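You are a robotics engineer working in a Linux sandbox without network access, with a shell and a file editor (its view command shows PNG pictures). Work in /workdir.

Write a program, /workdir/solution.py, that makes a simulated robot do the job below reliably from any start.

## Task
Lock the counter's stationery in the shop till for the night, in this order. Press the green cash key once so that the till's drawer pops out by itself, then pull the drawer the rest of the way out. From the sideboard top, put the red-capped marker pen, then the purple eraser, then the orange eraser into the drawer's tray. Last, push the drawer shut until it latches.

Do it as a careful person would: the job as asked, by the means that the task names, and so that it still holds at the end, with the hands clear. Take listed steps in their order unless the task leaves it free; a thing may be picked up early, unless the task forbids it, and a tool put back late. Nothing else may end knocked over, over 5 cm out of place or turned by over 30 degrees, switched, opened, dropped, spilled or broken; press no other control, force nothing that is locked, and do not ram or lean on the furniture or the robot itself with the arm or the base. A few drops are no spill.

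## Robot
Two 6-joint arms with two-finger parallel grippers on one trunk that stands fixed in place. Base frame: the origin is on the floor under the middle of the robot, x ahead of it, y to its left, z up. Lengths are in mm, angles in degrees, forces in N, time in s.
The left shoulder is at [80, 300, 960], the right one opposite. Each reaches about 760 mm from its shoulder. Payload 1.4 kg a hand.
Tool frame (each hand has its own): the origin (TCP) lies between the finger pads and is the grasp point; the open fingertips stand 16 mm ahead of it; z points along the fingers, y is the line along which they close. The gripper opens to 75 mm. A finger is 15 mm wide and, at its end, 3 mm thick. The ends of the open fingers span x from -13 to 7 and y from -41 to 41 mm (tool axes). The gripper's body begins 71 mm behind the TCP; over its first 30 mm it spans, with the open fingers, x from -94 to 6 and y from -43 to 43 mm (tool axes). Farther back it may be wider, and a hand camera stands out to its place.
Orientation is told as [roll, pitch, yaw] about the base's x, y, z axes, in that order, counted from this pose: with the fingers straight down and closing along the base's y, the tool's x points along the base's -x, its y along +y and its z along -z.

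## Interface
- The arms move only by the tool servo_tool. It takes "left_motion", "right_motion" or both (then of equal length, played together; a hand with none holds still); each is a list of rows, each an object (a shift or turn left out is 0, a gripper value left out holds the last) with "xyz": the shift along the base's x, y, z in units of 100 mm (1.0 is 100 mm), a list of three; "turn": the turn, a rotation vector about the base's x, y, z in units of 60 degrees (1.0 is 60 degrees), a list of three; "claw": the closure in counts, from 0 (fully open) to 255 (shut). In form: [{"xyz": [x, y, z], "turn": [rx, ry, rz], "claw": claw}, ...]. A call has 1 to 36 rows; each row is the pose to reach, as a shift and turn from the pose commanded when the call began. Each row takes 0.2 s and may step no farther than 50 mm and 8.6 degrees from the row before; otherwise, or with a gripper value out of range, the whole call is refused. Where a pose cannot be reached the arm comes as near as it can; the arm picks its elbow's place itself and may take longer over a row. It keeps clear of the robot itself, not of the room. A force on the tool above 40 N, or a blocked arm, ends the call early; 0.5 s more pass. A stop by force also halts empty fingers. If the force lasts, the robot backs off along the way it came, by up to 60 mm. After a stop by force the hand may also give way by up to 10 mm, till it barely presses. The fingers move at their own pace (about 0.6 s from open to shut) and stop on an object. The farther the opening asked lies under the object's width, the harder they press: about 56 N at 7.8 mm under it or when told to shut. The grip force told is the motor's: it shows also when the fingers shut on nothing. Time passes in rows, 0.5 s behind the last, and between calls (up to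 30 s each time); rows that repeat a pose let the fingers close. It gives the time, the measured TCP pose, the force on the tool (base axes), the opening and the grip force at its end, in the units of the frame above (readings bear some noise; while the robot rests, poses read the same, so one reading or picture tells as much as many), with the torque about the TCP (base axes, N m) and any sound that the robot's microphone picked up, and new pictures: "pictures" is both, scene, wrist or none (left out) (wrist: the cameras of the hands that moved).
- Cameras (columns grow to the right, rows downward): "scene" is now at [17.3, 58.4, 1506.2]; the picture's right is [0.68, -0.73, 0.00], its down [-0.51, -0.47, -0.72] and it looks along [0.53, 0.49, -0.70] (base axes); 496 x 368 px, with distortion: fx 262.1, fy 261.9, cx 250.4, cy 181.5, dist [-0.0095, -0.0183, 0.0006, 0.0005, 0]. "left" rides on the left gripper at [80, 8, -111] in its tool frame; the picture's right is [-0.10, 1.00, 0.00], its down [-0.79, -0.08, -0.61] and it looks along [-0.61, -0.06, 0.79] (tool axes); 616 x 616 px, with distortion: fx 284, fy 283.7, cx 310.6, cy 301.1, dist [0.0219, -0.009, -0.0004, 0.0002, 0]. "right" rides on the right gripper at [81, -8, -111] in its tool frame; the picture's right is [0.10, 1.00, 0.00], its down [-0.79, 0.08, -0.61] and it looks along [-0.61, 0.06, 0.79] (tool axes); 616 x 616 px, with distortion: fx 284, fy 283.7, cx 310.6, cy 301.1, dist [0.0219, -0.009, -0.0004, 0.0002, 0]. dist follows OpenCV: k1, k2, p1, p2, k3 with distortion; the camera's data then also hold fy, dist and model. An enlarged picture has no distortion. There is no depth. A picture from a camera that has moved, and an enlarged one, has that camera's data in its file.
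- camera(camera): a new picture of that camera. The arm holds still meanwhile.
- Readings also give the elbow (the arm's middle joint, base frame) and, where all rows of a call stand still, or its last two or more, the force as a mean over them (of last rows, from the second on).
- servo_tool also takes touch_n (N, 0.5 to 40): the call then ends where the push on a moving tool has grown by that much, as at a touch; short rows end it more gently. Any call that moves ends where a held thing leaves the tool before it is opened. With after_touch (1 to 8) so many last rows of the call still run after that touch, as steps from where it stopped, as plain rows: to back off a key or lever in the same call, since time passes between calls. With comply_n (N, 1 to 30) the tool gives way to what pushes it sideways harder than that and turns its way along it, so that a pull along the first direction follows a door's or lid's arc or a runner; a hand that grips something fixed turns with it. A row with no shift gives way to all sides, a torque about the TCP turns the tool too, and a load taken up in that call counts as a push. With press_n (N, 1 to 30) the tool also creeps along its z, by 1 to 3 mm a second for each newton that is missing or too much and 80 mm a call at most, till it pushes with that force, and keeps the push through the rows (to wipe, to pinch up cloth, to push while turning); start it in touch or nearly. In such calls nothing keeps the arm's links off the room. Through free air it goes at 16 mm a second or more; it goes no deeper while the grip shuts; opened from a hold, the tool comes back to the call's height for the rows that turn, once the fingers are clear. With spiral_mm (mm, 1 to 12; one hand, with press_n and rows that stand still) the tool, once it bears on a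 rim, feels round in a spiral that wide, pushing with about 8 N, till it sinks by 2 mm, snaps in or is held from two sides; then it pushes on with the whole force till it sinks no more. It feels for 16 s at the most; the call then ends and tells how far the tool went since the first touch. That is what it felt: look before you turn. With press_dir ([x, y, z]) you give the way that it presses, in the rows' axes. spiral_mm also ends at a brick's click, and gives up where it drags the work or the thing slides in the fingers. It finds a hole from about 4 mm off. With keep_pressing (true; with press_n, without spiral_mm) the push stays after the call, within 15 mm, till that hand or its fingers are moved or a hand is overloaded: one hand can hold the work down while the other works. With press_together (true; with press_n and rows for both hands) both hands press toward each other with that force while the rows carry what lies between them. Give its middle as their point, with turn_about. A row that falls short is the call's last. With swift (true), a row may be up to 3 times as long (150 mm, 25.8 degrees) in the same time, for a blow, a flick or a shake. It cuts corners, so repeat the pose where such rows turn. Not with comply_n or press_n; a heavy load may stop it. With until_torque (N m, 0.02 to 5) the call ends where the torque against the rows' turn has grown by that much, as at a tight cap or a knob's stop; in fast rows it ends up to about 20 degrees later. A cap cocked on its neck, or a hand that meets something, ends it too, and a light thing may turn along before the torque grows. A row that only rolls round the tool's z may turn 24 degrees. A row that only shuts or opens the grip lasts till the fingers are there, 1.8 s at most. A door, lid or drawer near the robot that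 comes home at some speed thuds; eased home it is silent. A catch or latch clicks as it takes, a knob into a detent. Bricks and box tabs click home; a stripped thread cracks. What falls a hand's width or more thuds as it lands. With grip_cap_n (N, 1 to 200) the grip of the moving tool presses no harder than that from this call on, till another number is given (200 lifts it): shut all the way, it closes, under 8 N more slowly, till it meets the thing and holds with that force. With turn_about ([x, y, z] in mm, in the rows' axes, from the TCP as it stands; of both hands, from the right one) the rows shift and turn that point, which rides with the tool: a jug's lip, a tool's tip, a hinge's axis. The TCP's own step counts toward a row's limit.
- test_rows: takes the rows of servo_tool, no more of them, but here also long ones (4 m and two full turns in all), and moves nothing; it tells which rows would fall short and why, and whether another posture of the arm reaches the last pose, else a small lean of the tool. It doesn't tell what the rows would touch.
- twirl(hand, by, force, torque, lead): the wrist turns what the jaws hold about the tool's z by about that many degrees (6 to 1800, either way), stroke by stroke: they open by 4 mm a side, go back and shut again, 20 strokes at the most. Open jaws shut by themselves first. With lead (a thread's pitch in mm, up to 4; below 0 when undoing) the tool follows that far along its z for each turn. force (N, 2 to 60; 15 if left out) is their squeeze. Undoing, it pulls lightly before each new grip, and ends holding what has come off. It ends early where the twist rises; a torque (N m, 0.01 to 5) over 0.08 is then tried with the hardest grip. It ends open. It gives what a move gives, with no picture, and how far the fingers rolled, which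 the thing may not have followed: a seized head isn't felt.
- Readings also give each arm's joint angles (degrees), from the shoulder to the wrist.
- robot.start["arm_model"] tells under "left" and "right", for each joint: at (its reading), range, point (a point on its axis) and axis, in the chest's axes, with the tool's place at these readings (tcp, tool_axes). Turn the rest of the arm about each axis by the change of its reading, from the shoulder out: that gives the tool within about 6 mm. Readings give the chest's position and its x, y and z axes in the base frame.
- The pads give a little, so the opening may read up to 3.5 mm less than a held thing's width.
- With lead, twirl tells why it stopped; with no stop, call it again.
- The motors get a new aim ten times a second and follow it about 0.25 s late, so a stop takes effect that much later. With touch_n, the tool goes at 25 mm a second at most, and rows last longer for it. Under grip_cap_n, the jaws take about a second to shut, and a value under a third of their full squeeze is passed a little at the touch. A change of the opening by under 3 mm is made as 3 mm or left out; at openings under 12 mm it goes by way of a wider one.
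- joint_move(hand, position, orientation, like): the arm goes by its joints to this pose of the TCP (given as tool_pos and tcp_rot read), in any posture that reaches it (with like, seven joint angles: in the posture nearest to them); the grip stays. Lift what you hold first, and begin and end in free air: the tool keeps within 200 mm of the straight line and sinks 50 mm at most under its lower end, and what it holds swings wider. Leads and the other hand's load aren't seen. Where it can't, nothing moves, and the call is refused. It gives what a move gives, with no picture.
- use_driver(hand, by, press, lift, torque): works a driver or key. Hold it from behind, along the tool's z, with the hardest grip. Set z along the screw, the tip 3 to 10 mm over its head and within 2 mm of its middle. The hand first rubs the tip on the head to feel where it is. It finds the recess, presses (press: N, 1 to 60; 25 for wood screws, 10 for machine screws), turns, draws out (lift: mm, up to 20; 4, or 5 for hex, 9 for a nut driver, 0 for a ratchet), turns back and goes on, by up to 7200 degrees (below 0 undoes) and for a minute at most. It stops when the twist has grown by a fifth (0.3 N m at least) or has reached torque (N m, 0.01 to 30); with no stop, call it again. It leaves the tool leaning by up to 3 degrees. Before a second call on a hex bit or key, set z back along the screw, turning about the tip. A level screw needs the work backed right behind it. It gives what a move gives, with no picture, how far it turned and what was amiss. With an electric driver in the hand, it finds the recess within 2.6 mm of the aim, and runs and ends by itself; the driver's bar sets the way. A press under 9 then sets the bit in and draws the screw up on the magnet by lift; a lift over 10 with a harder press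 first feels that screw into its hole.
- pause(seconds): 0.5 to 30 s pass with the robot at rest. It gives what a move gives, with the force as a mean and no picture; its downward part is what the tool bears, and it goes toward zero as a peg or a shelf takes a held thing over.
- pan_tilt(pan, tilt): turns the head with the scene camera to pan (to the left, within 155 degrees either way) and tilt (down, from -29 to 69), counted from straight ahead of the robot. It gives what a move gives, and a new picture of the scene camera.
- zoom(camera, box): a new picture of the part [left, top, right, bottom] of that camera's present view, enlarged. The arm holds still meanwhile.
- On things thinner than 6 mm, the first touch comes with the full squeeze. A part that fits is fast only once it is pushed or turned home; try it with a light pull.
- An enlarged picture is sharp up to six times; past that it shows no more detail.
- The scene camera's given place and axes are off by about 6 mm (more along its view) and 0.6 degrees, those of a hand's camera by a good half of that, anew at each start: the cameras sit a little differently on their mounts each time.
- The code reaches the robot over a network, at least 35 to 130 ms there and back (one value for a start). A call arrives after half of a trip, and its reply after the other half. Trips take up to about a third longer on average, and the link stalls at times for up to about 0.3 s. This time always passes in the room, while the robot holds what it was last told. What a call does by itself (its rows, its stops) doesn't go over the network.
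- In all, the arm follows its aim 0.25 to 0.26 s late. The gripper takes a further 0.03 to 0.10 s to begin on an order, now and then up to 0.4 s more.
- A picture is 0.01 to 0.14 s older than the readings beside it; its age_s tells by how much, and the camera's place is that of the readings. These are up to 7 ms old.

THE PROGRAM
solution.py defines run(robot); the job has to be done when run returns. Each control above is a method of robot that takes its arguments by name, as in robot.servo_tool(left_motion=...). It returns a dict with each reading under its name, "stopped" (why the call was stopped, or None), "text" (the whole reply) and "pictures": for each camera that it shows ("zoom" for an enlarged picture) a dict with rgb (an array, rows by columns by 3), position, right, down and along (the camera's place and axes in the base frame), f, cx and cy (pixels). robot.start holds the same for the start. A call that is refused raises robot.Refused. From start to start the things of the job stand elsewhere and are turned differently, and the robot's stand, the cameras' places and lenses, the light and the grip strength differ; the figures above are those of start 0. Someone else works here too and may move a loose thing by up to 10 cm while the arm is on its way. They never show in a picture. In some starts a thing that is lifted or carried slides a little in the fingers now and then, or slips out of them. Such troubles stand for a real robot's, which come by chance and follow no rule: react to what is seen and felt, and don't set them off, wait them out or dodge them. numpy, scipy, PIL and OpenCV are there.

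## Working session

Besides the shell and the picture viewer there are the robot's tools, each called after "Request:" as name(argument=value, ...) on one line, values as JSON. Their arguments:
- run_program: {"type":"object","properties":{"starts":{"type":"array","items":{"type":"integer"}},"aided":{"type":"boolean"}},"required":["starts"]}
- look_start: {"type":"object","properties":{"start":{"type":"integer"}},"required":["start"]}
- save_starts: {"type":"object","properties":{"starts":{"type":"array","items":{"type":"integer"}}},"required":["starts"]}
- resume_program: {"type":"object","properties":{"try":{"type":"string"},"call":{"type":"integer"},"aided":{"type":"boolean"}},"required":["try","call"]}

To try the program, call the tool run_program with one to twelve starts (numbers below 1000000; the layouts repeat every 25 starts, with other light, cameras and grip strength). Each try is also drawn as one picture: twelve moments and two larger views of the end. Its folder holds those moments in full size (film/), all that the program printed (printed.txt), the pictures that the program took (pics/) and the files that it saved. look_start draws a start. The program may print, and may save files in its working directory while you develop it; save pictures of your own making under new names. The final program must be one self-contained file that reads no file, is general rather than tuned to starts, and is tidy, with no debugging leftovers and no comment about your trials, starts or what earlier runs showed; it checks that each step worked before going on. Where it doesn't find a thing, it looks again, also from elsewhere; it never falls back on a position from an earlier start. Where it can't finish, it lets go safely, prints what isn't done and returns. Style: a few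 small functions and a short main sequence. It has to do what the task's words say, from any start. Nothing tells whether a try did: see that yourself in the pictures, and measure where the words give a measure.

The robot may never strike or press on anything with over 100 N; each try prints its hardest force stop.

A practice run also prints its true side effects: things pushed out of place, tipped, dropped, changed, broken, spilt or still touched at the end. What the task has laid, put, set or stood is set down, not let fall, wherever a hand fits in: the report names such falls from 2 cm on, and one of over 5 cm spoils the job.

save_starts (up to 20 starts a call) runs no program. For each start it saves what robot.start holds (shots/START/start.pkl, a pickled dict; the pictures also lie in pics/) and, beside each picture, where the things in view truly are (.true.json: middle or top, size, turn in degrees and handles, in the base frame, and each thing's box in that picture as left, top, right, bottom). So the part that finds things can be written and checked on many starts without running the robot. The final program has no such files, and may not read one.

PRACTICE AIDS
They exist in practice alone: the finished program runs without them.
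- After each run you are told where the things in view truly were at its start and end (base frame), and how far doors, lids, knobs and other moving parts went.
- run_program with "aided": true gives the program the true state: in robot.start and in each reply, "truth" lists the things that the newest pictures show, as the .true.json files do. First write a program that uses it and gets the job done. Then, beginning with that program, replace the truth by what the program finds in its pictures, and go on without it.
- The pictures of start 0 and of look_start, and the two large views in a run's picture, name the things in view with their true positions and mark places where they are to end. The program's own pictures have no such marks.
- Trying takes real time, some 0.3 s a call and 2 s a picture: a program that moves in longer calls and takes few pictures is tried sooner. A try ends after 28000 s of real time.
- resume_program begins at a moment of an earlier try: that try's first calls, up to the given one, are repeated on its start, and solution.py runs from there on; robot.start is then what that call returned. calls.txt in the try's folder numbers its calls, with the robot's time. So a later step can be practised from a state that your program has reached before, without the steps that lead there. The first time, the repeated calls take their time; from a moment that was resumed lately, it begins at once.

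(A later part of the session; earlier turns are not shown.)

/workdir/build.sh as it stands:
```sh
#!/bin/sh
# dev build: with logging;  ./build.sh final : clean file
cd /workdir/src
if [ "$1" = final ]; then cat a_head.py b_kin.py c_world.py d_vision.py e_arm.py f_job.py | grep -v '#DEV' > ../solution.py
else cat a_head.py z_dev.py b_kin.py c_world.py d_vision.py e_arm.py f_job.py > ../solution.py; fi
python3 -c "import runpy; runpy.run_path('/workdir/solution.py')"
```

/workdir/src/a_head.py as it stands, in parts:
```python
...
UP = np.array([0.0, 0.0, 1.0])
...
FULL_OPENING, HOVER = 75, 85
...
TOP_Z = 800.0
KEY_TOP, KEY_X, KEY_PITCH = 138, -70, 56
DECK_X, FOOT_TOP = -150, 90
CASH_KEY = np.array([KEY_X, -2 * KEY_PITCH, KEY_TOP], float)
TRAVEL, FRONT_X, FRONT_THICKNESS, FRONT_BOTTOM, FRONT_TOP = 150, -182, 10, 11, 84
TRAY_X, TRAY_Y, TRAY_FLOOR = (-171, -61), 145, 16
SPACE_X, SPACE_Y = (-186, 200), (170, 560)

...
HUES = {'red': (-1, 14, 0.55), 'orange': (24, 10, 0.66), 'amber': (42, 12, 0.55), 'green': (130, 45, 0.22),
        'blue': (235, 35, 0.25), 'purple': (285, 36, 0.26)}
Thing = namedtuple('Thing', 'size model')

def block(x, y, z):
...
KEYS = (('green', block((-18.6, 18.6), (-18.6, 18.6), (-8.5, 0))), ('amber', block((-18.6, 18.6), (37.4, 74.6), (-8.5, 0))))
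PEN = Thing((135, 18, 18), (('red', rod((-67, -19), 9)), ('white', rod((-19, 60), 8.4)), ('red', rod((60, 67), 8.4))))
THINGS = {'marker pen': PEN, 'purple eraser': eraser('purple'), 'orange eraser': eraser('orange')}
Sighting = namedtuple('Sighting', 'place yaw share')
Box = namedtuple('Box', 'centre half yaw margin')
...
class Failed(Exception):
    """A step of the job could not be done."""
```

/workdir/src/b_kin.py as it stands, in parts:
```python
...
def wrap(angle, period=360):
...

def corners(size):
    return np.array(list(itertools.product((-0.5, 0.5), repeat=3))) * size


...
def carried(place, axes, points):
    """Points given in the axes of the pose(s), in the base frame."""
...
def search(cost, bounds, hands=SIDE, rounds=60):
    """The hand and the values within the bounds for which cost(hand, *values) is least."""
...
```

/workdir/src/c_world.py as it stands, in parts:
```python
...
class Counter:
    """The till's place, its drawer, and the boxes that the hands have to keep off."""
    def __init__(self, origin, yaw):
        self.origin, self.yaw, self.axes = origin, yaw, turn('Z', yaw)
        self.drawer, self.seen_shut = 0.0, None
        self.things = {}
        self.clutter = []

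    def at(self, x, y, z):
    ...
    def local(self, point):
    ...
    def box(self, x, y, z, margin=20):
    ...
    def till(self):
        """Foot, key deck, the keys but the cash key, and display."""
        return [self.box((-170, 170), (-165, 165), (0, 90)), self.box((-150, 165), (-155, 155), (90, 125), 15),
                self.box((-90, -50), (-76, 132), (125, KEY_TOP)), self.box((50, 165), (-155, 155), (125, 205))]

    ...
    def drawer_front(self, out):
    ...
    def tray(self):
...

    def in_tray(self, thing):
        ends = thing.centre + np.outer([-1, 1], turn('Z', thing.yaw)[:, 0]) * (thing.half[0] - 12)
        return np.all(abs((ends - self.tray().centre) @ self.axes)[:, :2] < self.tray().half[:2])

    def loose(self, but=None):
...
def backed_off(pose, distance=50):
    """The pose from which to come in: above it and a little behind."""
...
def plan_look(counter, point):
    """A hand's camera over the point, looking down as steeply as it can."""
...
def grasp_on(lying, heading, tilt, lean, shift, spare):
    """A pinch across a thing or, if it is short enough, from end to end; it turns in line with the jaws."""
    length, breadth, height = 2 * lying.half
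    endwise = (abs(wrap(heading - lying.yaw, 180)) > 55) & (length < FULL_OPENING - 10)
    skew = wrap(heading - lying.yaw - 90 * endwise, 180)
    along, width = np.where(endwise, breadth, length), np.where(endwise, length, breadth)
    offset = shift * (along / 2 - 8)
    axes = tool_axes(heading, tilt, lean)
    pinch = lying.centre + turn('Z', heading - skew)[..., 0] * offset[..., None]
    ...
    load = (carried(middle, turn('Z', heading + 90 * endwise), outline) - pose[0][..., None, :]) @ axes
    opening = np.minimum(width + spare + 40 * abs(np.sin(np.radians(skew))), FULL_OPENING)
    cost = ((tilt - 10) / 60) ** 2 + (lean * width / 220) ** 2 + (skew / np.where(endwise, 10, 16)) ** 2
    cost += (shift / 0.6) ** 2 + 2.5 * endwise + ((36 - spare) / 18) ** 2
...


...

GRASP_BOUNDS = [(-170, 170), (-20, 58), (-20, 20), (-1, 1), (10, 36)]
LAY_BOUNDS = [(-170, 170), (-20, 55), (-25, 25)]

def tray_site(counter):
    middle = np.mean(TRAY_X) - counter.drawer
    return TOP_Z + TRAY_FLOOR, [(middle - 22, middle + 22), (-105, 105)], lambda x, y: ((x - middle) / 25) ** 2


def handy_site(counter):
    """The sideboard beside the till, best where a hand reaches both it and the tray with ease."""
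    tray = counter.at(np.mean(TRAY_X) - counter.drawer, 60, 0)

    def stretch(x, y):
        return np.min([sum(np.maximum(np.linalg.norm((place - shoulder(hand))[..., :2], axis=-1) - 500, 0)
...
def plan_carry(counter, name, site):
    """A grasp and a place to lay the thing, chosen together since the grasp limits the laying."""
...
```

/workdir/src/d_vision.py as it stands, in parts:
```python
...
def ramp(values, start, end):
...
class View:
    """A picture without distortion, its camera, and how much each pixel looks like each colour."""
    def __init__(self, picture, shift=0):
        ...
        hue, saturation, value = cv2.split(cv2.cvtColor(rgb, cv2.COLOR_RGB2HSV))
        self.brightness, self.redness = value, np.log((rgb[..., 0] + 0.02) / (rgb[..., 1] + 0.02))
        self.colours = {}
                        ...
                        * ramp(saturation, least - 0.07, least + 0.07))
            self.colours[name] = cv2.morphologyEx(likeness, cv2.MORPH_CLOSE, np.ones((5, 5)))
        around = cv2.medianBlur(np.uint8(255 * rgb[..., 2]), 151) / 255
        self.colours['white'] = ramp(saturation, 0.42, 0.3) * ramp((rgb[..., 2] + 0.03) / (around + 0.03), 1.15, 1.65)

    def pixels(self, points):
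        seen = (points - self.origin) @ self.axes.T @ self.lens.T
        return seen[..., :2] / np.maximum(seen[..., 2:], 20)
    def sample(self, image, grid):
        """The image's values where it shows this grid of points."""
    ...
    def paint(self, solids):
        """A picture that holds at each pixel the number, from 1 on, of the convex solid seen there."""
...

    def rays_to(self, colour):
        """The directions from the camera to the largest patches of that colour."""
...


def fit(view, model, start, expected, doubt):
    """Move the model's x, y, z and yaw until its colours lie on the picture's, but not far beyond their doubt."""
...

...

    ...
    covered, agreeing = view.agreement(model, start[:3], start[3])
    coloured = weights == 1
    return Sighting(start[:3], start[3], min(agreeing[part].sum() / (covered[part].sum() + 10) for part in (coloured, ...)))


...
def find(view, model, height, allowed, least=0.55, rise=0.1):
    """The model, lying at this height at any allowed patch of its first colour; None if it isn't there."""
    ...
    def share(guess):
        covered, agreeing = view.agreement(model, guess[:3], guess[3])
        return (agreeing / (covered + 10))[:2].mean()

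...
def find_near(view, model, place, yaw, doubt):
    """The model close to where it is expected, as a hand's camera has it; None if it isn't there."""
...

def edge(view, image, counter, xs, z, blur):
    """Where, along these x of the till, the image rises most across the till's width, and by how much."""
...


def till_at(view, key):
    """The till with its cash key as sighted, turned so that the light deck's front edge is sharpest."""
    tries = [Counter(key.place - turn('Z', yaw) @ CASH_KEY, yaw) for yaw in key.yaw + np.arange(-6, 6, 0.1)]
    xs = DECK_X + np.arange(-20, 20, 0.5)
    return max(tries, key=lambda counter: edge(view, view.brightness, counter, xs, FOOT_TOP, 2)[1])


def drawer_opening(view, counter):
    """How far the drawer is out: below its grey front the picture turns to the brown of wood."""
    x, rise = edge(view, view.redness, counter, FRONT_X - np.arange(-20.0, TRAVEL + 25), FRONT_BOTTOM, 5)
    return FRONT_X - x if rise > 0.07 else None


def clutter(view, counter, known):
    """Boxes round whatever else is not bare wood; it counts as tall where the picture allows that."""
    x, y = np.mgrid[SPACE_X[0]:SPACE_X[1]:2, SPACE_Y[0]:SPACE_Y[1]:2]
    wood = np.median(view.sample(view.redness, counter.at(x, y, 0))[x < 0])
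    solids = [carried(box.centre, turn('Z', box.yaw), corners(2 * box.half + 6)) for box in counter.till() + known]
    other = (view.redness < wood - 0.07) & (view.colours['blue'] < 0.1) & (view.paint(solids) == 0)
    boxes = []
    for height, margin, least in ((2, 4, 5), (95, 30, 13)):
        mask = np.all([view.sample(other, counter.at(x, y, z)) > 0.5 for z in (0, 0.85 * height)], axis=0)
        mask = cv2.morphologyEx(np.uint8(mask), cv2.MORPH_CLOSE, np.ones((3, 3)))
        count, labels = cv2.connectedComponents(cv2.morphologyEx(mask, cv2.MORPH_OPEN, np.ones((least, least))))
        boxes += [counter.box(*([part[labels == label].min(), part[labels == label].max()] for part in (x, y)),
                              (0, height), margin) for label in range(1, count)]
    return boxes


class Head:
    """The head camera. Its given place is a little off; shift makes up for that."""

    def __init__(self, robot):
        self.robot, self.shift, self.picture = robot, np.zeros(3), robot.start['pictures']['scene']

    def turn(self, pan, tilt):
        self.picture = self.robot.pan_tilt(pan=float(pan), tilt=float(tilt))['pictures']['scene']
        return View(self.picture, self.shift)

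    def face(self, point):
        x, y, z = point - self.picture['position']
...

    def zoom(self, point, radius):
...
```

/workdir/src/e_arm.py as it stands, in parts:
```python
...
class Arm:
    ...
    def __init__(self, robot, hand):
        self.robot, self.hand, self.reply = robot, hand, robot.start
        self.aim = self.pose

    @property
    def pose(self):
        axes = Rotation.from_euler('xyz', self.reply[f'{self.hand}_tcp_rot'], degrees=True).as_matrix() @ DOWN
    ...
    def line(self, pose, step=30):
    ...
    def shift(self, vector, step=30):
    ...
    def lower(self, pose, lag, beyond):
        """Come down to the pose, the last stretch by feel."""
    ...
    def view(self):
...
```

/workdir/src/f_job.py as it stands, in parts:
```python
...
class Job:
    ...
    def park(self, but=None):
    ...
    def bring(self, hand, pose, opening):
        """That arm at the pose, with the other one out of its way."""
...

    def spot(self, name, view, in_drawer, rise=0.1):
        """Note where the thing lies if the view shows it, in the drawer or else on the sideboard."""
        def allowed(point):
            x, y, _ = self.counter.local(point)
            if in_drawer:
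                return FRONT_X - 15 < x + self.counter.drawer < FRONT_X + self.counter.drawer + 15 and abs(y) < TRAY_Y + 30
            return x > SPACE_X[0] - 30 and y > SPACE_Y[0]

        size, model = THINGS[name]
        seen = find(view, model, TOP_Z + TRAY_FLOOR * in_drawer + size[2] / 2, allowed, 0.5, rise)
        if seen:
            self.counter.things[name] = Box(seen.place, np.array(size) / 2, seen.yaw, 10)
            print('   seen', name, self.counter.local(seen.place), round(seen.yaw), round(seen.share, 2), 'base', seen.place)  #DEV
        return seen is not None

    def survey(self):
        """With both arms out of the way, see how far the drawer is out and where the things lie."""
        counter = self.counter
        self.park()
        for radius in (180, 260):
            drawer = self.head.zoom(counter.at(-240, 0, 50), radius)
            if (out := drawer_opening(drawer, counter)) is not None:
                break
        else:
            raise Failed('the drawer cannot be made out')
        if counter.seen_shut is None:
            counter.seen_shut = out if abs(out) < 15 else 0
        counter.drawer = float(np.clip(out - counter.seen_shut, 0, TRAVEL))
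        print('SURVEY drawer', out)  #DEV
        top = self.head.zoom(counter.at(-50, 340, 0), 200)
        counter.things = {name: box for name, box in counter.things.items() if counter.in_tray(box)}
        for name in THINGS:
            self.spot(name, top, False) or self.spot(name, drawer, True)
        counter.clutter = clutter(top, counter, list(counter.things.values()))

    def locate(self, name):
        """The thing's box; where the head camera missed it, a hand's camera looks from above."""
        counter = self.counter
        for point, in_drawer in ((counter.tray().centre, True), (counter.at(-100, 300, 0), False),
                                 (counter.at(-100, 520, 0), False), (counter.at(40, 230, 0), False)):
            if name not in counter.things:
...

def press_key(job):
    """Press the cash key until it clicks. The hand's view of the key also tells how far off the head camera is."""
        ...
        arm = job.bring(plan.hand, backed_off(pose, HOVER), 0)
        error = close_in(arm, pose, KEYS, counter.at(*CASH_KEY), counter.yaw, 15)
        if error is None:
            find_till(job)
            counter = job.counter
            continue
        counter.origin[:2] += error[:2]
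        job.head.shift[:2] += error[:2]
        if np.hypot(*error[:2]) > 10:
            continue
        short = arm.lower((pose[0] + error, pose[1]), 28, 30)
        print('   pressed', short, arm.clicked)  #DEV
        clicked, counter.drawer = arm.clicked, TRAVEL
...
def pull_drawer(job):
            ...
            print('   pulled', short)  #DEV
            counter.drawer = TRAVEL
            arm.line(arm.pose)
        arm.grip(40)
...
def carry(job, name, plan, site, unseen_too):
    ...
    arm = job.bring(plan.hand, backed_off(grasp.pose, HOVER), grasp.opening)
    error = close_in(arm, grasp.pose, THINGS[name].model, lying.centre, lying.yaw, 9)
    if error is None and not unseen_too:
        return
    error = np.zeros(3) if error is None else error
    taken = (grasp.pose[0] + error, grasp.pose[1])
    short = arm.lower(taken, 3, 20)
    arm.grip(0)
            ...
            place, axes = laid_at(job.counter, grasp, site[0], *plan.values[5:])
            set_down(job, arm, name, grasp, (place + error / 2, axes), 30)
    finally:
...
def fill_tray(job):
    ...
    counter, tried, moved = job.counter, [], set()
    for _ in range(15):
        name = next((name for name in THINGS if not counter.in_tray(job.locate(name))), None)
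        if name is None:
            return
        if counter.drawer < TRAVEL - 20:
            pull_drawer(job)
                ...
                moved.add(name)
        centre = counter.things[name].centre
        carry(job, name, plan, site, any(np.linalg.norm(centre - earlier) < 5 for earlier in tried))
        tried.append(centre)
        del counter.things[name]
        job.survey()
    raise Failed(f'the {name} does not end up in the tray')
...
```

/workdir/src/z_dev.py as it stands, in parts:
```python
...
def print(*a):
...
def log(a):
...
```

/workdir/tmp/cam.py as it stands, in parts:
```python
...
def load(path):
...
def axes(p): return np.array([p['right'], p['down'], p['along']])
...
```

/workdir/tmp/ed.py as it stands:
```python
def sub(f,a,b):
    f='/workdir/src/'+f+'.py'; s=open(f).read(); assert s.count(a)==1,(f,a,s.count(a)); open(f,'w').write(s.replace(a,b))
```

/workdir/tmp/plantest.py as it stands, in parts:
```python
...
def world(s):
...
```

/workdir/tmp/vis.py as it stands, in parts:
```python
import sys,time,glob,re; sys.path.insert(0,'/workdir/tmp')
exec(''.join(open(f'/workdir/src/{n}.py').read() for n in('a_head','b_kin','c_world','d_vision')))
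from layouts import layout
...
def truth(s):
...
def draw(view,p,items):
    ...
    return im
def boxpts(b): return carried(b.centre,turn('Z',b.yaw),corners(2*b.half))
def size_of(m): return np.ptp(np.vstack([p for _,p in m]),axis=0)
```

```bash
cd /workdir; cat > tmp/t.py <<'E'
exec(open('/workdir/tmp/vis.py').read())
nums=lambda s:[float(x) for x in re.findall(r'-?\d+\.?\d*',s)]
for d in sorted(glob.glob('/workdir/runs/009*')+glob.glob('/workdir/runs/010*')):
    s=int(d.split('start')[1]); c,th=truth(s); L=open(d+'/log.txt').read(); v=nums(re.search('TILL.*',L).group()); out=f'{s} till err {np.array(v[:2])-c.origin[:2]} yaw {wrap(v[3]-c.yaw):.1f}'
    for l in re.findall('seen.*',L)[:3]:
        q=np.array(nums(l)[:2]); t=min((c.local(np.array(t['centre']))[:2] for t in th),key=lambda t:np.linalg.norm(t-q))
        if np.linalg.norm(q-t)<40: out+=f' | y{t[1]:.0f}: {q-t}'
    print(out)
E
python3 tmp/t.py
```

```text
108 till err [ 23.2 -15.9] yaw -1.5 | y401: [-25.4   4.1] | y264: [-18.5   1.7] | y210: [-12.8   6.2]
112 till err [ 2.4 12.1] yaw 0.2 | y374: [ 2.  -6.5] | y250: [ 1.6 -4. ] | y270: [ 1.1 -4. ]
122 till err [-10.1  -4.8] yaw -0.1 | y372: [ 2.1 -9.7] | y290: [ 2.8 -7.1] | y201: [ 2.6 -6.4]
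200 till err [  2.8 -15.4] yaw -0.0 | y215: [-1.2 -5.2]
201 till err [-16.1  -8.9] yaw 0.3 | y265: [-1.  -6.3] | y234: [ 2.3 -5.5] | y218: [-1.3 -5.4]
202 till err [10.4  6.5] yaw 0.2 | y392: [-2.6  8.6] | y214: [-2.2  5. ] | y204: [-0.7  5.6]
203 till err [2.2 6.4] yaw 0.7 | y231: [-2.5  4.8] | y318: [-2.3  3.6] | y217: [0.7 3.5]
204 till err [-114.5 -362.7] yaw 27.6
205 till err [ -57.9 -285.2] yaw 14.4
206 till err [-1.4  0.2] yaw 1.0 | y340: [7.7 2.2] | y213: [6.1 2.7]
207 till err [-5.2 -7.4] yaw 0.4 | y376: [-1.9  3.6] | y290: [-1.4  2.5] | y192: [-1.1  2.7]
209 till err [16.5  1. ] yaw 0.0 | y309: [-4.   9.7] | y307: [-0.4 11.9] | y238: [-2.8  9.8]
210 till err [ 4.  -4.9] yaw -0.4 | y306: [-0.2  1.6] | y338: [-0.5  2. ] | y243: [-0.2  1.1]
211 till err [-6.2  2.2] yaw -0.2 | y326: [0.1 0.4] | y252: [ 1.3 -1.5] | y272: [ 1.2 -1.1]
213 till err [2.6 2.1] yaw 0.1 | y373: [-0.2  3.9] | y252: [-1.1  3.4] | y219: [-1.1  2.4]
```

```bash
cd /workdir; cat > tmp/t.py <<'E'
exec(open('/workdir/tmp/vis.py').read())
ims=[]
for d in sorted(glob.glob('/workdir/runs/009*')+glob.glob('/workdir/runs/010*')):
    if d[-3:] in('204','205','211','213','112'): continue
    p=load(sorted(glob.glob(d+'/pics/*zoom.png'))[0]); rgb=cv2.GaussianBlur(p['rgb'].astype(np.float32)/255,(0,0),0.7)
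    around=cv2.medianBlur(np.uint8(255*rgb[...,2]),151)/255
    r=(rgb[...,2]+0.03)/(around+0.03)
    ims.append(np.vstack([p['rgb'][40:300,:,::-1],cv2.cvtColor(np.uint8(255*ramp(r,1.0,1.25)),8)[40:300]]))
im=np.vstack([np.hstack(ims[:5]),np.hstack(ims[5:10])]); cv2.imwrite('/workdir/tmp/g.png',cv2.resize(im,None,fx=0.55,fy=0.55,interpolation=cv2.INTER_AREA))
E
python3 tmp/t.py
```

```text
(no output)
```

View /workdir/tmp/g.png

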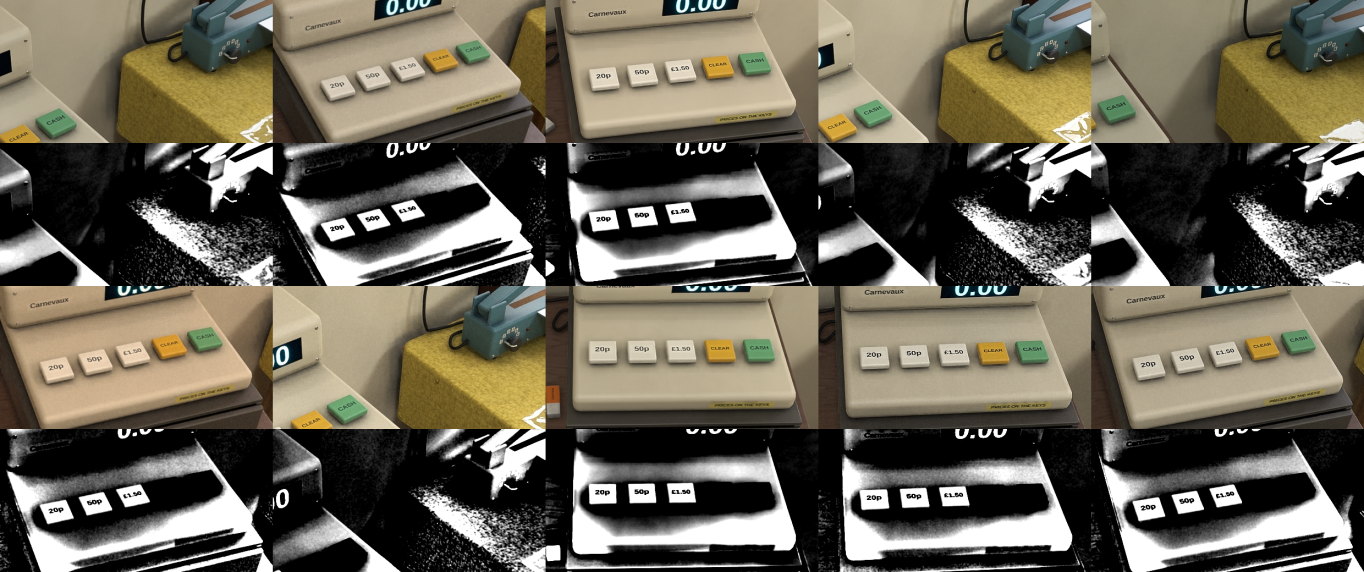

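```bash
cd /workdir; python3 - <<'E'
import sys; sys.path.insert(0,'/workdir/tmp')
from ed import sub
sub('a_head',"PEN = Thing","KEY_ROW = KEYS + (('ivory', block((-18, 18), (94, 242), (-1, 0))),)\nLAST_KEY = (('ivory', block((-18.3, 18.3), (-18.3, 18.3), (-1, 0))),)\nPEN = Thing")
sub('a_head',"DECK_X, FOOT_TOP = -150, 90\n","")
sub('d_vision',"        self.brightness, self.redness = value, np.log(","        self.redness = np.log(")
sub('d_vision',"""            self.colours[name] = cv2.morphologyEx(likeness, cv2.MORPH_CLOSE, np.ones((5, 5)))
        around = cv2.medianBlur(np.uint8(255 * rgb[..., 2]), 151) / 255
        self.colours['white'] = ramp(saturation, 0.42, 0.3) * ramp((rgb[..., 2] + 0.03) / (around + 0.03), 1.15, 1.65)
""","""            self.colours[name] = cv2.morphologyEx(likeness, cv2.MORPH_CLOSE, np.ones((5, 5)))
        for name, (most, window, dim, bright) in WHITES.items():
            around = cv2.medianBlur(np.uint8(255 * rgb[..., 2]), window) / 255
            self.colours[name] = (ramp(saturation, most + 0.06, most - 0.06)
                                  * ramp((rgb[..., 2] + 0.03) / (around + 0.03), dim, bright))
""")
sub('a_head',"Thing = namedtuple","WHITES = {'white': (0.36, 151, 1.15, 1.65), 'ivory': (0.5, 85, 1.04, 1.16)}\nThing = namedtuple")
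sub('d_vision',"    def rays_to(self, colour):","""    def spill(self, model, place, yaw):
        \"\"\"How much of the model's hues lies just outside it, where there should be none.\"\"\"
        covered = self.paint([carried(place, turn('Z', yaw), points) for _, points in model])
        ring = (cv2.dilate(covered, np.ones((17, 17))) > 0) & (cv2.dilate(covered, np.ones((7, 7))) == 0)
        return max(self.colours[colour][ring].sum() * (colour in HUES) for colour, _ in model) / (ring.sum() + 1)

    def hide(self, box):
        \"\"\"What lies behind this box may have any colour.\"\"\"
        hidden = self.paint([box_corners(box)]) > 0
        for likeness in self.colours.values():
            likeness[hidden] = 0.45

    def rays_to(self, colour):""")
sub('b_kin',"""def corners(size):
    return np.array(list(itertools.product((-0.5, 0.5), repeat=3))) * size
""","""def box_corners(box, wider=0):
    return box.centre + (block((-1, 1), (-1, 1), (-1, 1)) * (box.half + wider)) @ turn('Z', box.yaw).T
""")
sub('d_vision',"""    coloured = weights == 1
    return Sighting(start[:3], start[3], min(agreeing[part].sum() / (covered[part].sum() + 10) for part in (coloured, ...)))
""","""    colours = np.array([colour for colour, _ in model])
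    parts = [colours == colour for colour in colours if colour != 'white'] + [...]
    share = min(agreeing[part].sum() / (covered[part].sum() + 10) for part in parts)
    return Sighting(start[:3], start[3], share - view.spill(model, start[:3], start[3]))
""")
sub('d_vision',"(agreeing / (covered + 10))[:2].mean()","(agreeing / (covered + 30)).sum() - 2 * view.spill(model, guess[:3], guess[3])")
s=open('src/d_vision.py').read()
a=s.index('def edge('); b=s.index('class Head')
s=s[:a]+'''def till_at(view, key):
    """The till with its cash key as sighted, and by how much the camera must be higher than it is said to be
    for the row of keys to have its length. None if the row's last key isn't there."""
    first, last = (key.place + steps * KEY_PITCH * turn('Z', key.yaw)[:, 1] for steps in (0.5, 4))
    last = fit(view, LAST_KEY, np.r_[last, key.yaw], np.r_[last, key.yaw], np.array([20, 20, 0.1, 2]))
    row = last.place - first
    scale, yaw = 3.5 * KEY_PITCH / np.linalg.norm(row), np.degrees(np.arctan2(-row[0], row[1]))
    if last.share < 0.5 or abs(scale - 1) > 0.08:
        return None
    x, y, z = view.origin + scale * (first - view.origin) - turn('Z', yaw) @ (CASH_KEY + [0, KEY_PITCH / 2, 0])
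    return Counter(np.array([x, y, TOP_Z]), yaw), TOP_Z - z


def drawer_opening(view, counter):
    """How far the drawer is out: below its grey front the picture turns brown across the whole width."""
    outs = np.arange(-25.0, TRAVEL + 30)
    strip = view.sample(view.redness, counter.at(FRONT_X - outs[:, None], np.linspace(-150, 150, 76), FRONT_BOTTOM))
    profile = np.percentile(strip, 15, axis=1)
    rise = np.convolve(profile, np.r_[np.ones(7), 0, -np.ones(7)] / 7, 'valid')
    return outs[7 + rise.argmax()] if rise.max() > 0.07 else None


def clutter(view, counter, known):
    """Boxes round whatever else is not bare wood. What the picture allows to be tall is taken for a cash box,
    with a handle on its lid and a key in its front."""
    x, y = np.mgrid[SPACE_X[0]:SPACE_X[1]:2, SPACE_Y[0]:SPACE_Y[1]:2]
    wood = np.median(view.sample(view.redness, counter.at(x, y, 0))[x < 0])
    solids = [box_corners(box, 3) for box in counter.till() + known]
    other = (view.redness < wood - 0.07) & (view.colours['blue'] < 0.1) & (view.paint(solids) == 0)

    def patches(height, least):
        mask = np.all([view.sample(other, counter.at(x, y, z)) > 0.5 for z in (0, height)], axis=0)
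        mask = cv2.morphologyEx(np.uint8(mask), cv2.MORPH_CLOSE, np.ones((3, 3)))
        count, labels = cv2.connectedComponents(cv2.morphologyEx(mask, cv2.MORPH_OPEN, np.ones((least, least))))
        return [np.percentile([x[labels == label], y[labels == label]], [0, 100], axis=1).T for label in range(1, count)]

    boxes = [counter.box(xs, ys, (0, 2), 4) for xs, ys in patches(0, 5)]
    for xs, ys in patches(60, 19):
        boxes += [counter.box(xs, ys, (0, 77)), counter.box(xs[0] + [60, 110], ys + [55, -55], (0, 102)),
                  counter.box(xs[0] + [-28, 0], ys.mean() + [-12, 12], (0, 52), 12)]
    return boxes


'''+s[b:]
open('src/d_vision.py','w').write(s)
s=open('tmp/vis.py').read().replace("carried(b.centre,turn('Z',b.yaw),corners(2*b.half))","box_corners(b)"); open('tmp/vis.py','w').write(s)
E
cat > tmp/v3.py <<'E'
exec(open('/workdir/tmp/vis.py').read())
nums=lambda s:[float(x) for x in re.findall(r'-?\d+\.?\d*',s)]
ims=[]
for d in sorted(glob.glob('/workdir/runs/009*')+glob.glob('/workdir/runs/010*')):
    s=int(d.split('start')[1]); c,th=truth(s); out=f'{s}'; ck=c.at(*CASH_KEY)
    for f in sorted(glob.glob(d+'/pics/*scene.png'))[1:]:
        t0=time.time(); k=find(View(load(f)),KEY_ROW,TOP_Z+KEY_TOP,lambda q:np.hypot(*q[:2])<1100,0.3)
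        out+=' -' if k is None else f' {np.linalg.norm(k.place-ck):.0f}/{k.share:.2f}'
    Z=sorted(glob.glob(d+'/pics/*zoom.png')); got=None
    for i,f in enumerate(Z[:3]):
        v=View(load(f)); k=find(v,KEYS,TOP_Z+KEY_TOP,lambda q:True,0.6)
        if k and (got:=till_at(v,k)) and v.lens[0,0]>900: break
    if not got or i+2>=len(Z): print(out,'no till'); continue
    cc,rise=got; sh=rise*UP; out+=f' | rise {rise:.0f} yaw {wrap(cc.yaw-c.yaw):.1f} drawer {drawer_opening(View(load(Z[i+1]),sh),cc)}'
    p=load(Z[i+2]); v=View(p,sh); known=[]
    for n,(size,model) in THINGS.items():
        q=find(v,model,TOP_Z+size[2]/2,lambda q:True,0.5)
        if not q: out+=' NONE'; continue
        known.append(Box(q.place,np.array(size)/2,q.yaw,10))
        l=cc.local(q.place)[:2]; t=min((c.local(np.array(t['centre']))[:2] for t in th),key=lambda t:np.linalg.norm(t-l))
        out+=f' {l-t}{q.share:.2f}' if np.linalg.norm(l-t)<40 else ' ?'
    cl=clutter(v,cc,known); print(out,[ (cc.local(b.centre)[:2]-b.half[:2]).round() for b in cl if b.half[2]==38.5])
    ims.append(draw(v,p,[box_corners(b) for b in cl]))
im=np.vstack([np.hstack(ims[i:i+4]) for i in(0,4,8)]); cv2.imwrite('/workdir/tmp/g.png',cv2.resize(im,None,fx=0.7,fy=0.7,interpolation=cv2.INTER_AREA))
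E
python3 tmp/v3.py
```

```text
108 28/0.65 26/0.63 | rise -13 yaw 1.6 drawer 100.0 [ 6.1 -5.1]0.91 [ 5.9 -0.2]0.94 [ 5.1 -5.5]0.85 [array([ 32., 256.])]
112 14/0.61 14/0.60 | rise 7 yaw 0.8 drawer -1.0 [ 4.4 -0.4]0.91 [2.3 0.7]0.92 [ 2.9 -0. ]0.91 [array([ 28., 270.])]
122 7/0.50 10/0.50 | rise 10 yaw 0.5 drawer -1.0 [ 5.5 -1.9]0.92 [3.6 0.1]0.92 [ 3.1 -0.3]0.85 [array([ 28., 252.])]
200 14/0.64 16/0.67 | rise 6 yaw 0.6 drawer -1.0 ? [ 1.4 -2.5]0.86 ? [array([-186.,  266.])]
201 16/0.57 15/0.58 | rise 5 yaw 1.3 drawer 100.0 [ 2.6 -1.4]0.89 [4.7 0.8]0.92 [ 2.2 -1.9]0.83 [array([ 26., 260.])]
202 14/0.63 16/0.64 | rise -7 yaw 0.7 drawer 102.0 [3.1 2.9]0.91 [1.5 1.8]0.91 [2.3 1.6]0.85 [array([ 28., 272.])]
203 8/0.51 11/0.50 | rise -7 yaw 1.1 drawer -2.0 [2.6 1. ]0.93 [ 3.5 -0.6]0.89 [ 3.5 -1.2]0.89 [array([-186.,  540.]), array([ 26., 260.])]
204 6/0.59 10/0.60 no till
205 1/0.57 3/0.58 no till
206 5/0.66 8/0.64 | rise -4 yaw 0.6 drawer 102.0 [3.4 0.1]0.91 [3.2 0.8]0.91 ? [array([ 28., 262.])]
207 10/0.71 5/0.74 | rise -5 yaw 0.8 drawer -1.0 [2.7 0.5]0.89 [ 2.  -0.6]0.90 [1.5 0.2]0.87 [array([ 26., 270.])]
209 19/0.74 20/0.72 | rise -15 yaw 0.3 drawer -2.0 [2.3 0.2]0.91 [3.9 1.9]0.94 [3.  1.5]0.91 [array([ 30., 272.])]
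210 4/0.68 5/0.64 | rise -2 yaw -0.0 drawer -1.0 [3.2 0.8]0.89 [2.6 0.5]0.94 [2.9 0.3]0.88 [array([-186.,  464.]), array([ 28., 268.])]
211 13/0.63 7/0.63 | rise 5 yaw 0.1 drawer -1.0 [1.9 3.8]0.91 [2.6 1.4]0.93 [2.9 1.4]0.91 [array([ 28., 266.])]
213 7/0.74 7/0.72 | rise -5 yaw 0.3 drawer -2.0 [3.1 0.2]0.91 [2.1 0.6]0.94 [ 1.3 -0.1]0.89 [array([ 26., 270.])]
```

```bash
cd /workdir; python3 - <<'E'
import sys; sys.path.insert(0,'/workdir/tmp')
from ed import sub
sub('a_head',"(-18.3, 18.3), (-1, 0))),)","(-18.3, 18.3), (-4, 0))),)")
sub('d_vision',"patches(60, 19):","patches(66, 19):")
sub('d_vision',"counter.box(xs, ys, (0, 77)), counter.box(xs[0] + [60, 110]","counter.box(xs - 8, ys, (0, 77)), counter.box(xs[0] + [50, 100]")
sub('d_vision',"xs[0] + [-28, 0]","xs[0] + [-36, 0]")
E
cat > tmp/v4.py <<'E'
exec(open('/workdir/tmp/vis.py').read())
nums=lambda s:[float(x) for x in re.findall(r'-?\d+\.?\d*',s)]
for d in sorted(sum((glob.glob('/workdir/runs/'+a+'*') for a in sys.argv[1:]),[])):
    L=open(d+'/log.txt').read(); v=nums(re.search('TILL.*',L).group()); c=Counter(np.array(v[:3]),v[3]); out=d[-3:]
    if 'SURVEY' not in L: continue
    for f in sorted(glob.glob(d+'/pics/*zoom.png'))[1:22]:
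        p=load(f); ray=c.at(-240,0,50)-p['position']; vw=View(p); px=vw.pixels(c.at(-240,0,50))
        if np.linalg.norm(px-[248,184])>60: continue
        outs=np.arange(-25.0,TRAVEL+30); prof=np.percentile(vw.sample(vw.redness,c.at(FRONT_X-outs[:,None],np.linspace(-150,150,76),FRONT_BOTTOM)),15,axis=1)
        rise=np.convolve(prof,np.r_[np.ones(7),0,-np.ones(7)]/7,'valid'); k=rise.argmax(); second=np.r_[rise[:max(k-12,0)],rise[k+12:]].max()
        out+=f' {outs[7+k]:.0f}({rise[k]*100:.0f}/{second*100:.0f})'
    print(out)
E
python3 tmp/v3.py | cut -d'|' -f2 | cut -c1-130; python3 tmp/v4.py 009 010
```

```text
 rise -12 yaw 1.1 drawer 101.0 [ 1.1 -4.5]0.91 [ 2.2 -0.8]0.94 [ 2.6 -3.5]0.85 [array([ 18., 258.])]
 rise 7 yaw 0.2 drawer -1.0 [-0.1 -1.1]0.91 [-0.7 -0.1]0.92 [-0.3  0. ]0.91 [array([ 16., 272.])]
 rise 13 yaw 0.1 drawer 0.0 [1.7 1. ]0.92 [-0.1  2.4]0.93 [-0.1  1. ]0.86 [array([ 16., 254.])]
 rise 6 yaw 0.1 drawer -1.0 ? [-1.1 -1.6]0.86 ? [array([-194.,  268.])]
 rise 5 yaw 0.7 drawer 100.0 [-0.8 -1.2]0.88 [ 1.7 -0.1]0.92 [-0.5 -1.3]0.83 [array([ 14., 262.])]
 rise -8 yaw 0.2 drawer 102.0 [-1.4  2.1]0.91 [-1.2  0.7]0.91 [-0.7  1.7]0.85 [array([ 16., 274.])]
 rise -5 yaw 0.7 drawer -1.0 [0.1 1.4]0.93 [-0.2 -0.2]0.89 [1.4 0.1]0.88 [array([ 16., 262.])]
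204 6/0.59 10/0.60 no till
205 1/0.57 3/0.58 no till
 rise -4 yaw 0.3 drawer 102.0 [0.5 0.2]0.91 [1.3 0.4]0.91 ? [array([ 18., 264.])]
 rise -3 yaw 0.3 drawer 0.0 [-1.5  1.4]0.89 [-1.3  1. ]0.91 [-1.4  1.3]0.87 [array([ 14., 274.])]
 rise -13 yaw -0.3 drawer 0.0 [-2.3  0.6]0.91 [-0.7  3.4]0.95 [-0.9  2.1]0.91 [array([ 16., 276.])]
 rise -2 yaw -0.3 drawer -1.0 [1.  0.6]0.89 [0.5 0.9]0.93 [0.9 0.6]0.88 [array([-194.,  464.]), array([ 16., 268.])]
 rise 6 yaw -0.5 drawer 1.0 [-3.2  4.9]0.90 [-0.8  2.5]0.94 [-0.5  3.2]0.91 [array([ 16., 270.])]
 rise -3 yaw -0.2 drawer -1.0 [-1.3  0.7]0.91 [-1.1  0.7]0.94 [-1.6  0.5]0.89 [array([ 14., 272.])]
108 10(12/11) 115(19/5) 163(18/5) 162(19/5) 162(18/5) 162(18/5) 10(13/11)
112 -3(16/12) 98(22/6) 145(20/5) 136(20/5) 135(21/5) 134(21/5) 130(21/5) -3(16/12)
122 -4(15/11) 97(20/4) 144(20/5) 144(20/5) 144(20/5) 141(20/5) -4(15/11)
200 -3(16/11) 98(21/5) 146(20/4) 146(20/4) 146(20/4) 145(20/4) 143(21/4) 143(21/4) 143(21/4) 143(21/4) 143(20/4)
201 -4(16/11) 96(20/5) 143(20/4) 143(20/4) 143(20/4) 143(20/4) 143(20/4) -4(15/11)
202 1(16/11) 105(21/6) 154(21/5) 154(21/5) 154(21/5) 154(21/5)
203 1(15/11) 105(20/5) 153(20/5) 149(20/6) 149(20/6) 149(20/6) 149(20/6) 148(20/6) 1(15/12)
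206 -2(14/12) 102(19/5) 150(18/5) 149(18/5) 150(18/5) 150(18/5) 149(18/5) 150(18/5) 150(18/5) 150(18/5) 150(18/5)
207 1(15/11) 103(20/5) 152(19/4) 150(19/4) 150(19/4) 148(19/4)
209 4(15/11) 109(20/6) 158(20/5) 155(20/5) 158(20/4) 158(20/4) 4(15/11)
210 0(15/11) 103(21/5) 150(19/5) 150(19/5) 150(19/5) 150(20/5) 150(19/5) 0(16/11)
211 -2(15/11) 100(19/5) 148(18/6) 148(18/6) 148(18/6) 147(18/6) 147(18/6) 147(18/6) -2(14/12)
213 0(15/11) 103(20/5) 151(19/4) 151(19/4) 147(19/4) 143(19/4) 151(19/5)
```

View /workdir/tmp/g.png

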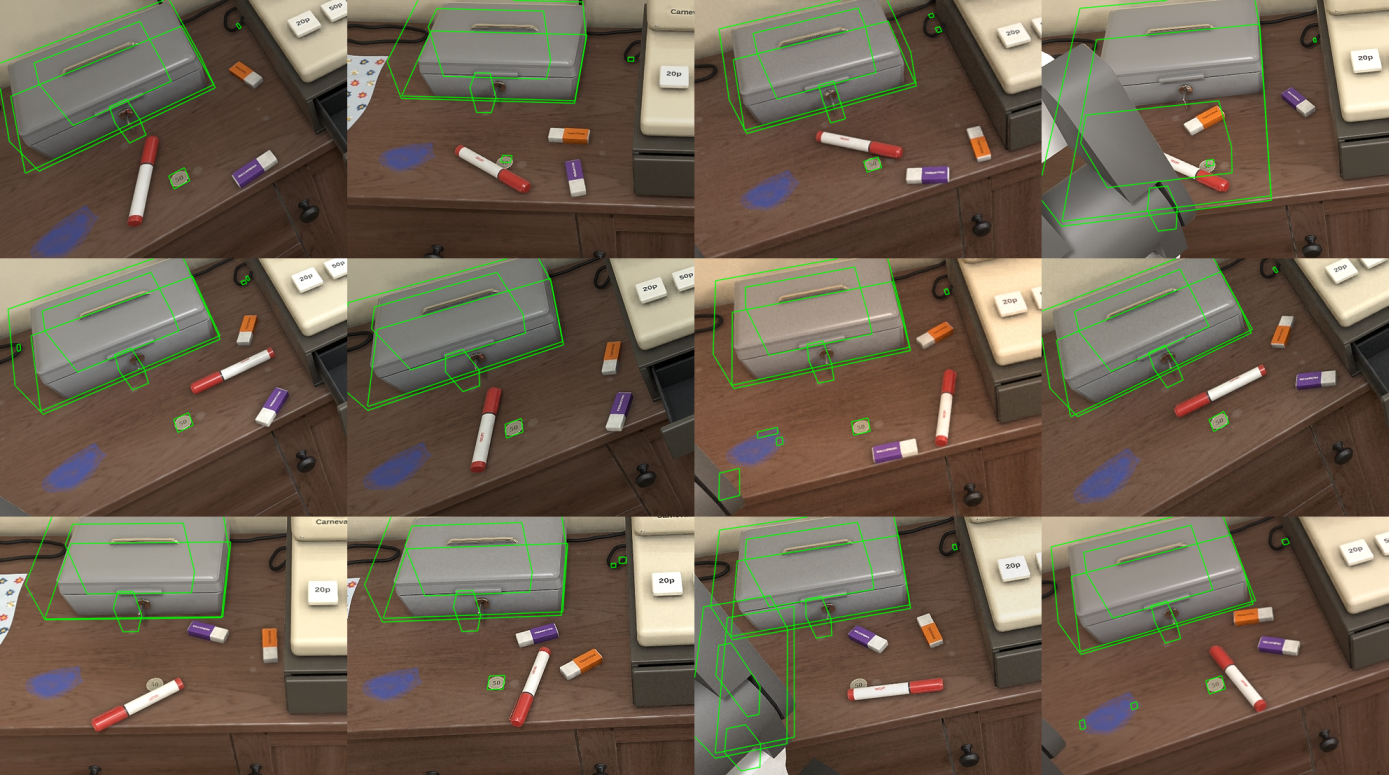

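```bash
cd /workdir; python3 - <<'E'
import sys; sys.path.insert(0,'/workdir/tmp')
from ed import sub
sub('d_vision',"""    return outs[7 + rise.argmax()] if rise.max() > 0.07 else None
""","""    first = np.argmax(rise > 0.7 * rise.max())
    return outs[7 + first + rise[first:first + 7].argmax()] if rise.max() > 0.07 else None
""")
sub('a_head',"SPACE_X, SPACE_Y = (-186, 200), (170, 560)","SPACE_X, SPACE_Y, WALL_X = (-186, 130), (170, 560), 200")
sub('d_vision',"counter.box(xs - 8, ys, (0, 77))","counter.box(xs + [-8, 60], ys, (0, 77))")
sub('c_world',"        self.drawer, self.seen_shut = 0.0, None\n        self.things = {}\n","        self.drawer = 0.0\n        self.things, self.stowed = {}, set()\n")
sub('c_world','''        """Foot, key deck, the keys but the cash key, and display."""''','''        """Foot, key deck, the keys but the cash key, display, and the wall behind."""''')
sub('c_world',"self.box((50, 165), (-155, 155), (125, 205))]","self.box((50, 165), (-155, 155), (125, 205)),\n                self.box((WALL_X, 1000), (-1000, 1000), (0, 1000))]")
sub('c_world',"""    def in_tray(self, thing):
        ends = thing.centre + np.outer([-1, 1], turn('Z', thing.yaw)[:, 0]) * (thing.half[0] - 12)
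        return np.all(abs((ends - self.tray().centre) @ self.axes)[:, :2] < self.tray().half[:2])
""","""    def slide_drawer(self, out):
        for name in self.stowed:
            box = self.things[name]
            self.things[name] = box._replace(centre=box.centre - (out - self.drawer) * self.axes[:, 0])
        self.drawer = out

    def note(self, name, box):
        \"\"\"Remember where the thing lies, and whether both of its ends are in the tray.\"\"\"
        ends = box.centre + np.outer([-1, 1], turn('Z', box.yaw)[:, 0]) * (box.half[0] - 10)
        inside = np.all(abs((ends - self.tray().centre) @ self.axes)[:, :2] < self.tray().half[:2] + 6)
        self.things[name] = box
        self.stowed = self.stowed | {name} if inside else self.stowed - {name}
""")
sub('c_world',"""    opening = np.minimum(width + spare + 40 * abs(np.sin(np.radians(skew))), FULL_OPENING)
""","""    slant = np.radians(np.minimum(abs(skew), 60))
    opening = np.minimum(width / np.cos(slant) + 12 * np.tan(slant) + spare, FULL_OPENING)
""")
sub('c_world',"(-1, 1), (10, 36)]","(-1, 1), (9, 36)]")
sub('c_world',"""def tray_site(counter):
    middle = np.mean(TRAY_X) - counter.drawer
    return TOP_Z + TRAY_FLOOR, [(middle - 22, middle + 22), (-105, 105)], lambda x, y: ((x - middle) / 25) ** 2
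""","""def tray_site(counter):
    \"\"\"The first thing goes toward the front and the second to the back right, which leaves room for the third.\"\"\"
    middle = np.mean(TRAY_X) - counter.drawer
    best_x, best_y, x_range, y_range = ((-25, 0, 18, 500), (25, -70, 25, 60), (0, 0, 60, 500))[len(counter.stowed)]

    def cost(x, y):
        return ((x - middle - best_x) / x_range) ** 2 + ((y - best_y) / y_range) ** 2

    return TOP_Z + TRAY_FLOOR, [(middle - 30, middle + 30), (-110, 110)], cost
""")
sub('e_arm',"        self.aim = self.pose\n\n    @property\n    def pose","        self.aim, self.error = self.pose, np.zeros(3)\n\n    @property\n    def pose")
s=open('src/f_job.py').read()
a=s.index('    def spot('); b=s.index('def press_key')
s=s[:a]+'''    def spot(self, name, view, in_drawer, rise=0.1):
        """Note where the thing lies if the view shows it, in the drawer or else on the sideboard."""
        def allowed(point):
            x, y, _ = self.counter.local(point)
            if in_drawer:
                return FRONT_X - 15 < x + self.counter.drawer < FRONT_X + self.counter.drawer + 15 and abs(y) < TRAY_Y + 30
            return x > SPACE_X[0] - 15 and y > SPACE_Y[0]

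        size, model = THINGS[name]
        seen = find(view, model, TOP_Z + TRAY_FLOOR * in_drawer + size[2] / 2, allowed, 0.45, rise)
        if seen:
            self.counter.note(name, Box(seen.place, np.array(size) / 2, seen.yaw, 10))
            print('   seen', name, self.counter.local(seen.place), round(seen.yaw), round(seen.share, 2), 'base', seen.place)  #DEV
        return seen is not None

    def survey(self):
        """With both arms out of the way, see how far the drawer is out and where the things lie."""
        counter = self.counter
        self.park()
        for radius in (180, 260):
            drawer = self.head.zoom(counter.at(-240, 0, 50), radius)
            if (out := drawer_opening(drawer, counter)) is not None:
                break
        else:
            raise Failed('the drawer cannot be made out')
        counter.slide_drawer(float(np.clip(out, 0, TRAVEL)))
        print('SURVEY drawer', out)  #DEV
        drawer.hide(counter.drawer_front(counter.drawer))
        top = self.head.zoom(counter.at(-50, 340, 0), 200)
        counter.things = {name: counter.things[name] for name in counter.stowed}
        for name in THINGS:
            if not self.spot(name, top, False) and counter.drawer > TRAVEL / 2:
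                self.spot(name, drawer, True)
        counter.clutter = clutter(top, counter, list(counter.things.values()))

    def locate(self, name):
        """Where the head camera has missed the thing, look for it from above with a hand's camera."""
        counter = self.counter
        tray_x = np.mean(TRAY_X) - counter.drawer
        for x, y in ((tray_x, 60), (tray_x, -60), (40, 220), (-110, 270), (-110, 420), (-110, 570)):
            if name not in counter.things:
                plan, pose = plan_look(counter, counter.at(x, y, 0))
                print('LOOK', name, plan)  #DEV
                self.spot(name, self.bring(plan.hand, pose, FULL_OPENING).view(), x == tray_x, 8)
        if name not in counter.things:
            raise Failed(f'the {name} is nowhere to be seen')


def close_in(arm, pose, model, place, yaw, doubt):
    """Near the pose in two looks of the hand's camera, which tell the arm's error there. False if one misses the model."""
    for distance in (HOVER, 40):
        arm.line(backed_off((pose[0] + arm.error, pose[1]), distance))
        seen = find_near(arm.view(), model, place + arm.error, yaw, doubt)
        print('   close_in', distance, seen and (seen.place - place, round(wrap(seen.yaw - yaw), 1), round(seen.share, 2)))  #DEV
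        if seen is None:
            return False
        arm.error, doubt = seen.place - place, 6
    return True


def find_till(job):
    """Find the till by its row of keys."""
    head = job.head
    for arm in job.arms.values():
        arm.shift(60 * UP)
    job.park()
    for pan, tilt in (job.robot.start['head pan, tilt'], (0, 40), (45, 40), (-45, 40), (90, 40), (-90, 40)):
        key = find(head.turn(pan, tilt), KEY_ROW, TOP_Z + KEY_TOP, lambda spot: np.hypot(*spot[:2]) < 1100, 0.25)
        if key:
            rough = Counter(key.place - turn('Z', key.yaw) @ CASH_KEY, key.yaw)
            head.face(rough.at(-130, 130, 0))
            view = head.zoom(rough.at(-90, 0, 125), 145)
            key = find(view, KEYS, TOP_Z + KEY_TOP, lambda spot: True, 0.6)
            if key and (till := till_at(view, key)):
                job.counter, head.shift = till[0], head.shift + till[1] * UP
                print('TILL', job.counter.origin, job.counter.yaw, till[1])  #DEV
                return job.survey()
    raise Failed('no till in sight')


'''+s[b:]
open('src/f_job.py','w').write(s)
sub('f_job',"""        error = close_in(arm, pose, KEYS, counter.at(*CASH_KEY), counter.yaw, 15)
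        if error is None:
            find_till(job)
            counter = job.counter
            continue
        counter.origin[:2] += error[:2]
        job.head.shift[:2] += error[:2]
        if np.hypot(*error[:2]) > 10:
            continue
        short = arm.lower((pose[0] + error, pose[1]), 28, 30)
""","""        if not close_in(arm, pose, KEYS, counter.at(*CASH_KEY), counter.yaw, 15):
            find_till(job)
            counter = job.counter
            continue
        error, arm.error = arm.error, arm.error * UP
        counter.origin[:2] += error[:2]
        job.head.shift[:2] += error[:2]
        if np.hypot(*error[:2]) > 10:
            continue
        short = arm.lower((pose[0] + error, pose[1]), 28, 30)
""")
sub('f_job',"            counter.drawer = TRAVEL\n            arm.line(arm.pose)","            counter.slide_drawer(TRAVEL)\n            arm.line(arm.pose)")
sub('f_job',"""    error = close_in(arm, grasp.pose, THINGS[name].model, lying.centre, lying.yaw, 9)
    if error is None and not unseen_too:
        return
    error = np.zeros(3) if error is None else error
    taken = (grasp.pose[0] + error, grasp.pose[1])
""","""    if not close_in(arm, grasp.pose, THINGS[name].model, lying.centre, lying.yaw, 9) and not unseen_too:
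        return
    taken = (grasp.pose[0] + arm.error, grasp.pose[1])
""")
sub('f_job',"place + error / 2","place + arm.error / 2")
sub('f_job',"""        name = next((name for name in THINGS if not counter.in_tray(job.locate(name))), None)
        if name is None:
            return
        if counter.drawer""","""        name = next((name for name in THINGS if name not in counter.stowed), None)
        if name is None:
            return
        if name not in counter.things:
            job.locate(name)
            continue
        if counter.drawer""")
sub('f_job',"""        centre = counter.things[name].centre
""","""        if plan.cost > 40:
            raise Failed(f'the {name} cannot be reached safely')
        centre = counter.things[name].centre
""")
sub('f_job',"        del counter.things[name]\n","")
sub('f_job',"for _ in range(15):","for _ in range(24):")
E
./build.sh; python3 - <<'E'
exec(open('/workdir/tmp/plantest.py').read().split("if __name__")[0])
for s in (3,20,24):
    c=world(s); c.drawer=150; T=max(c.things,key=lambda n:c.things[n].centre@c.axes[:,0]); c.things={T:c.things[T]}
    for b in range(len(c.clutter)): 
        if c.clutter[b].margin==30: print('m30')
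    p=plan_carry(c,T,handy_site(c)); print(s,round(p.cost,1),round(p.values[0]-c.yaw),p.values[1:],grasp_on(c.things[T],*p.values[:5]).opening)
E
```

```text
3 5.4 -80 [ 31.  14.  -0.  32. -71. 282. -34.  31.   2.] 57.29581619003322
20 10.4 -1 [ 30.  -1.   0.   9. -85. 257.  81.  30.  -1.] 38.06541757071016
24 15.3 0 [ 30.  -0.   1.   9. -88. 304.  38.  30.  -0.] 40.80271796212767
```

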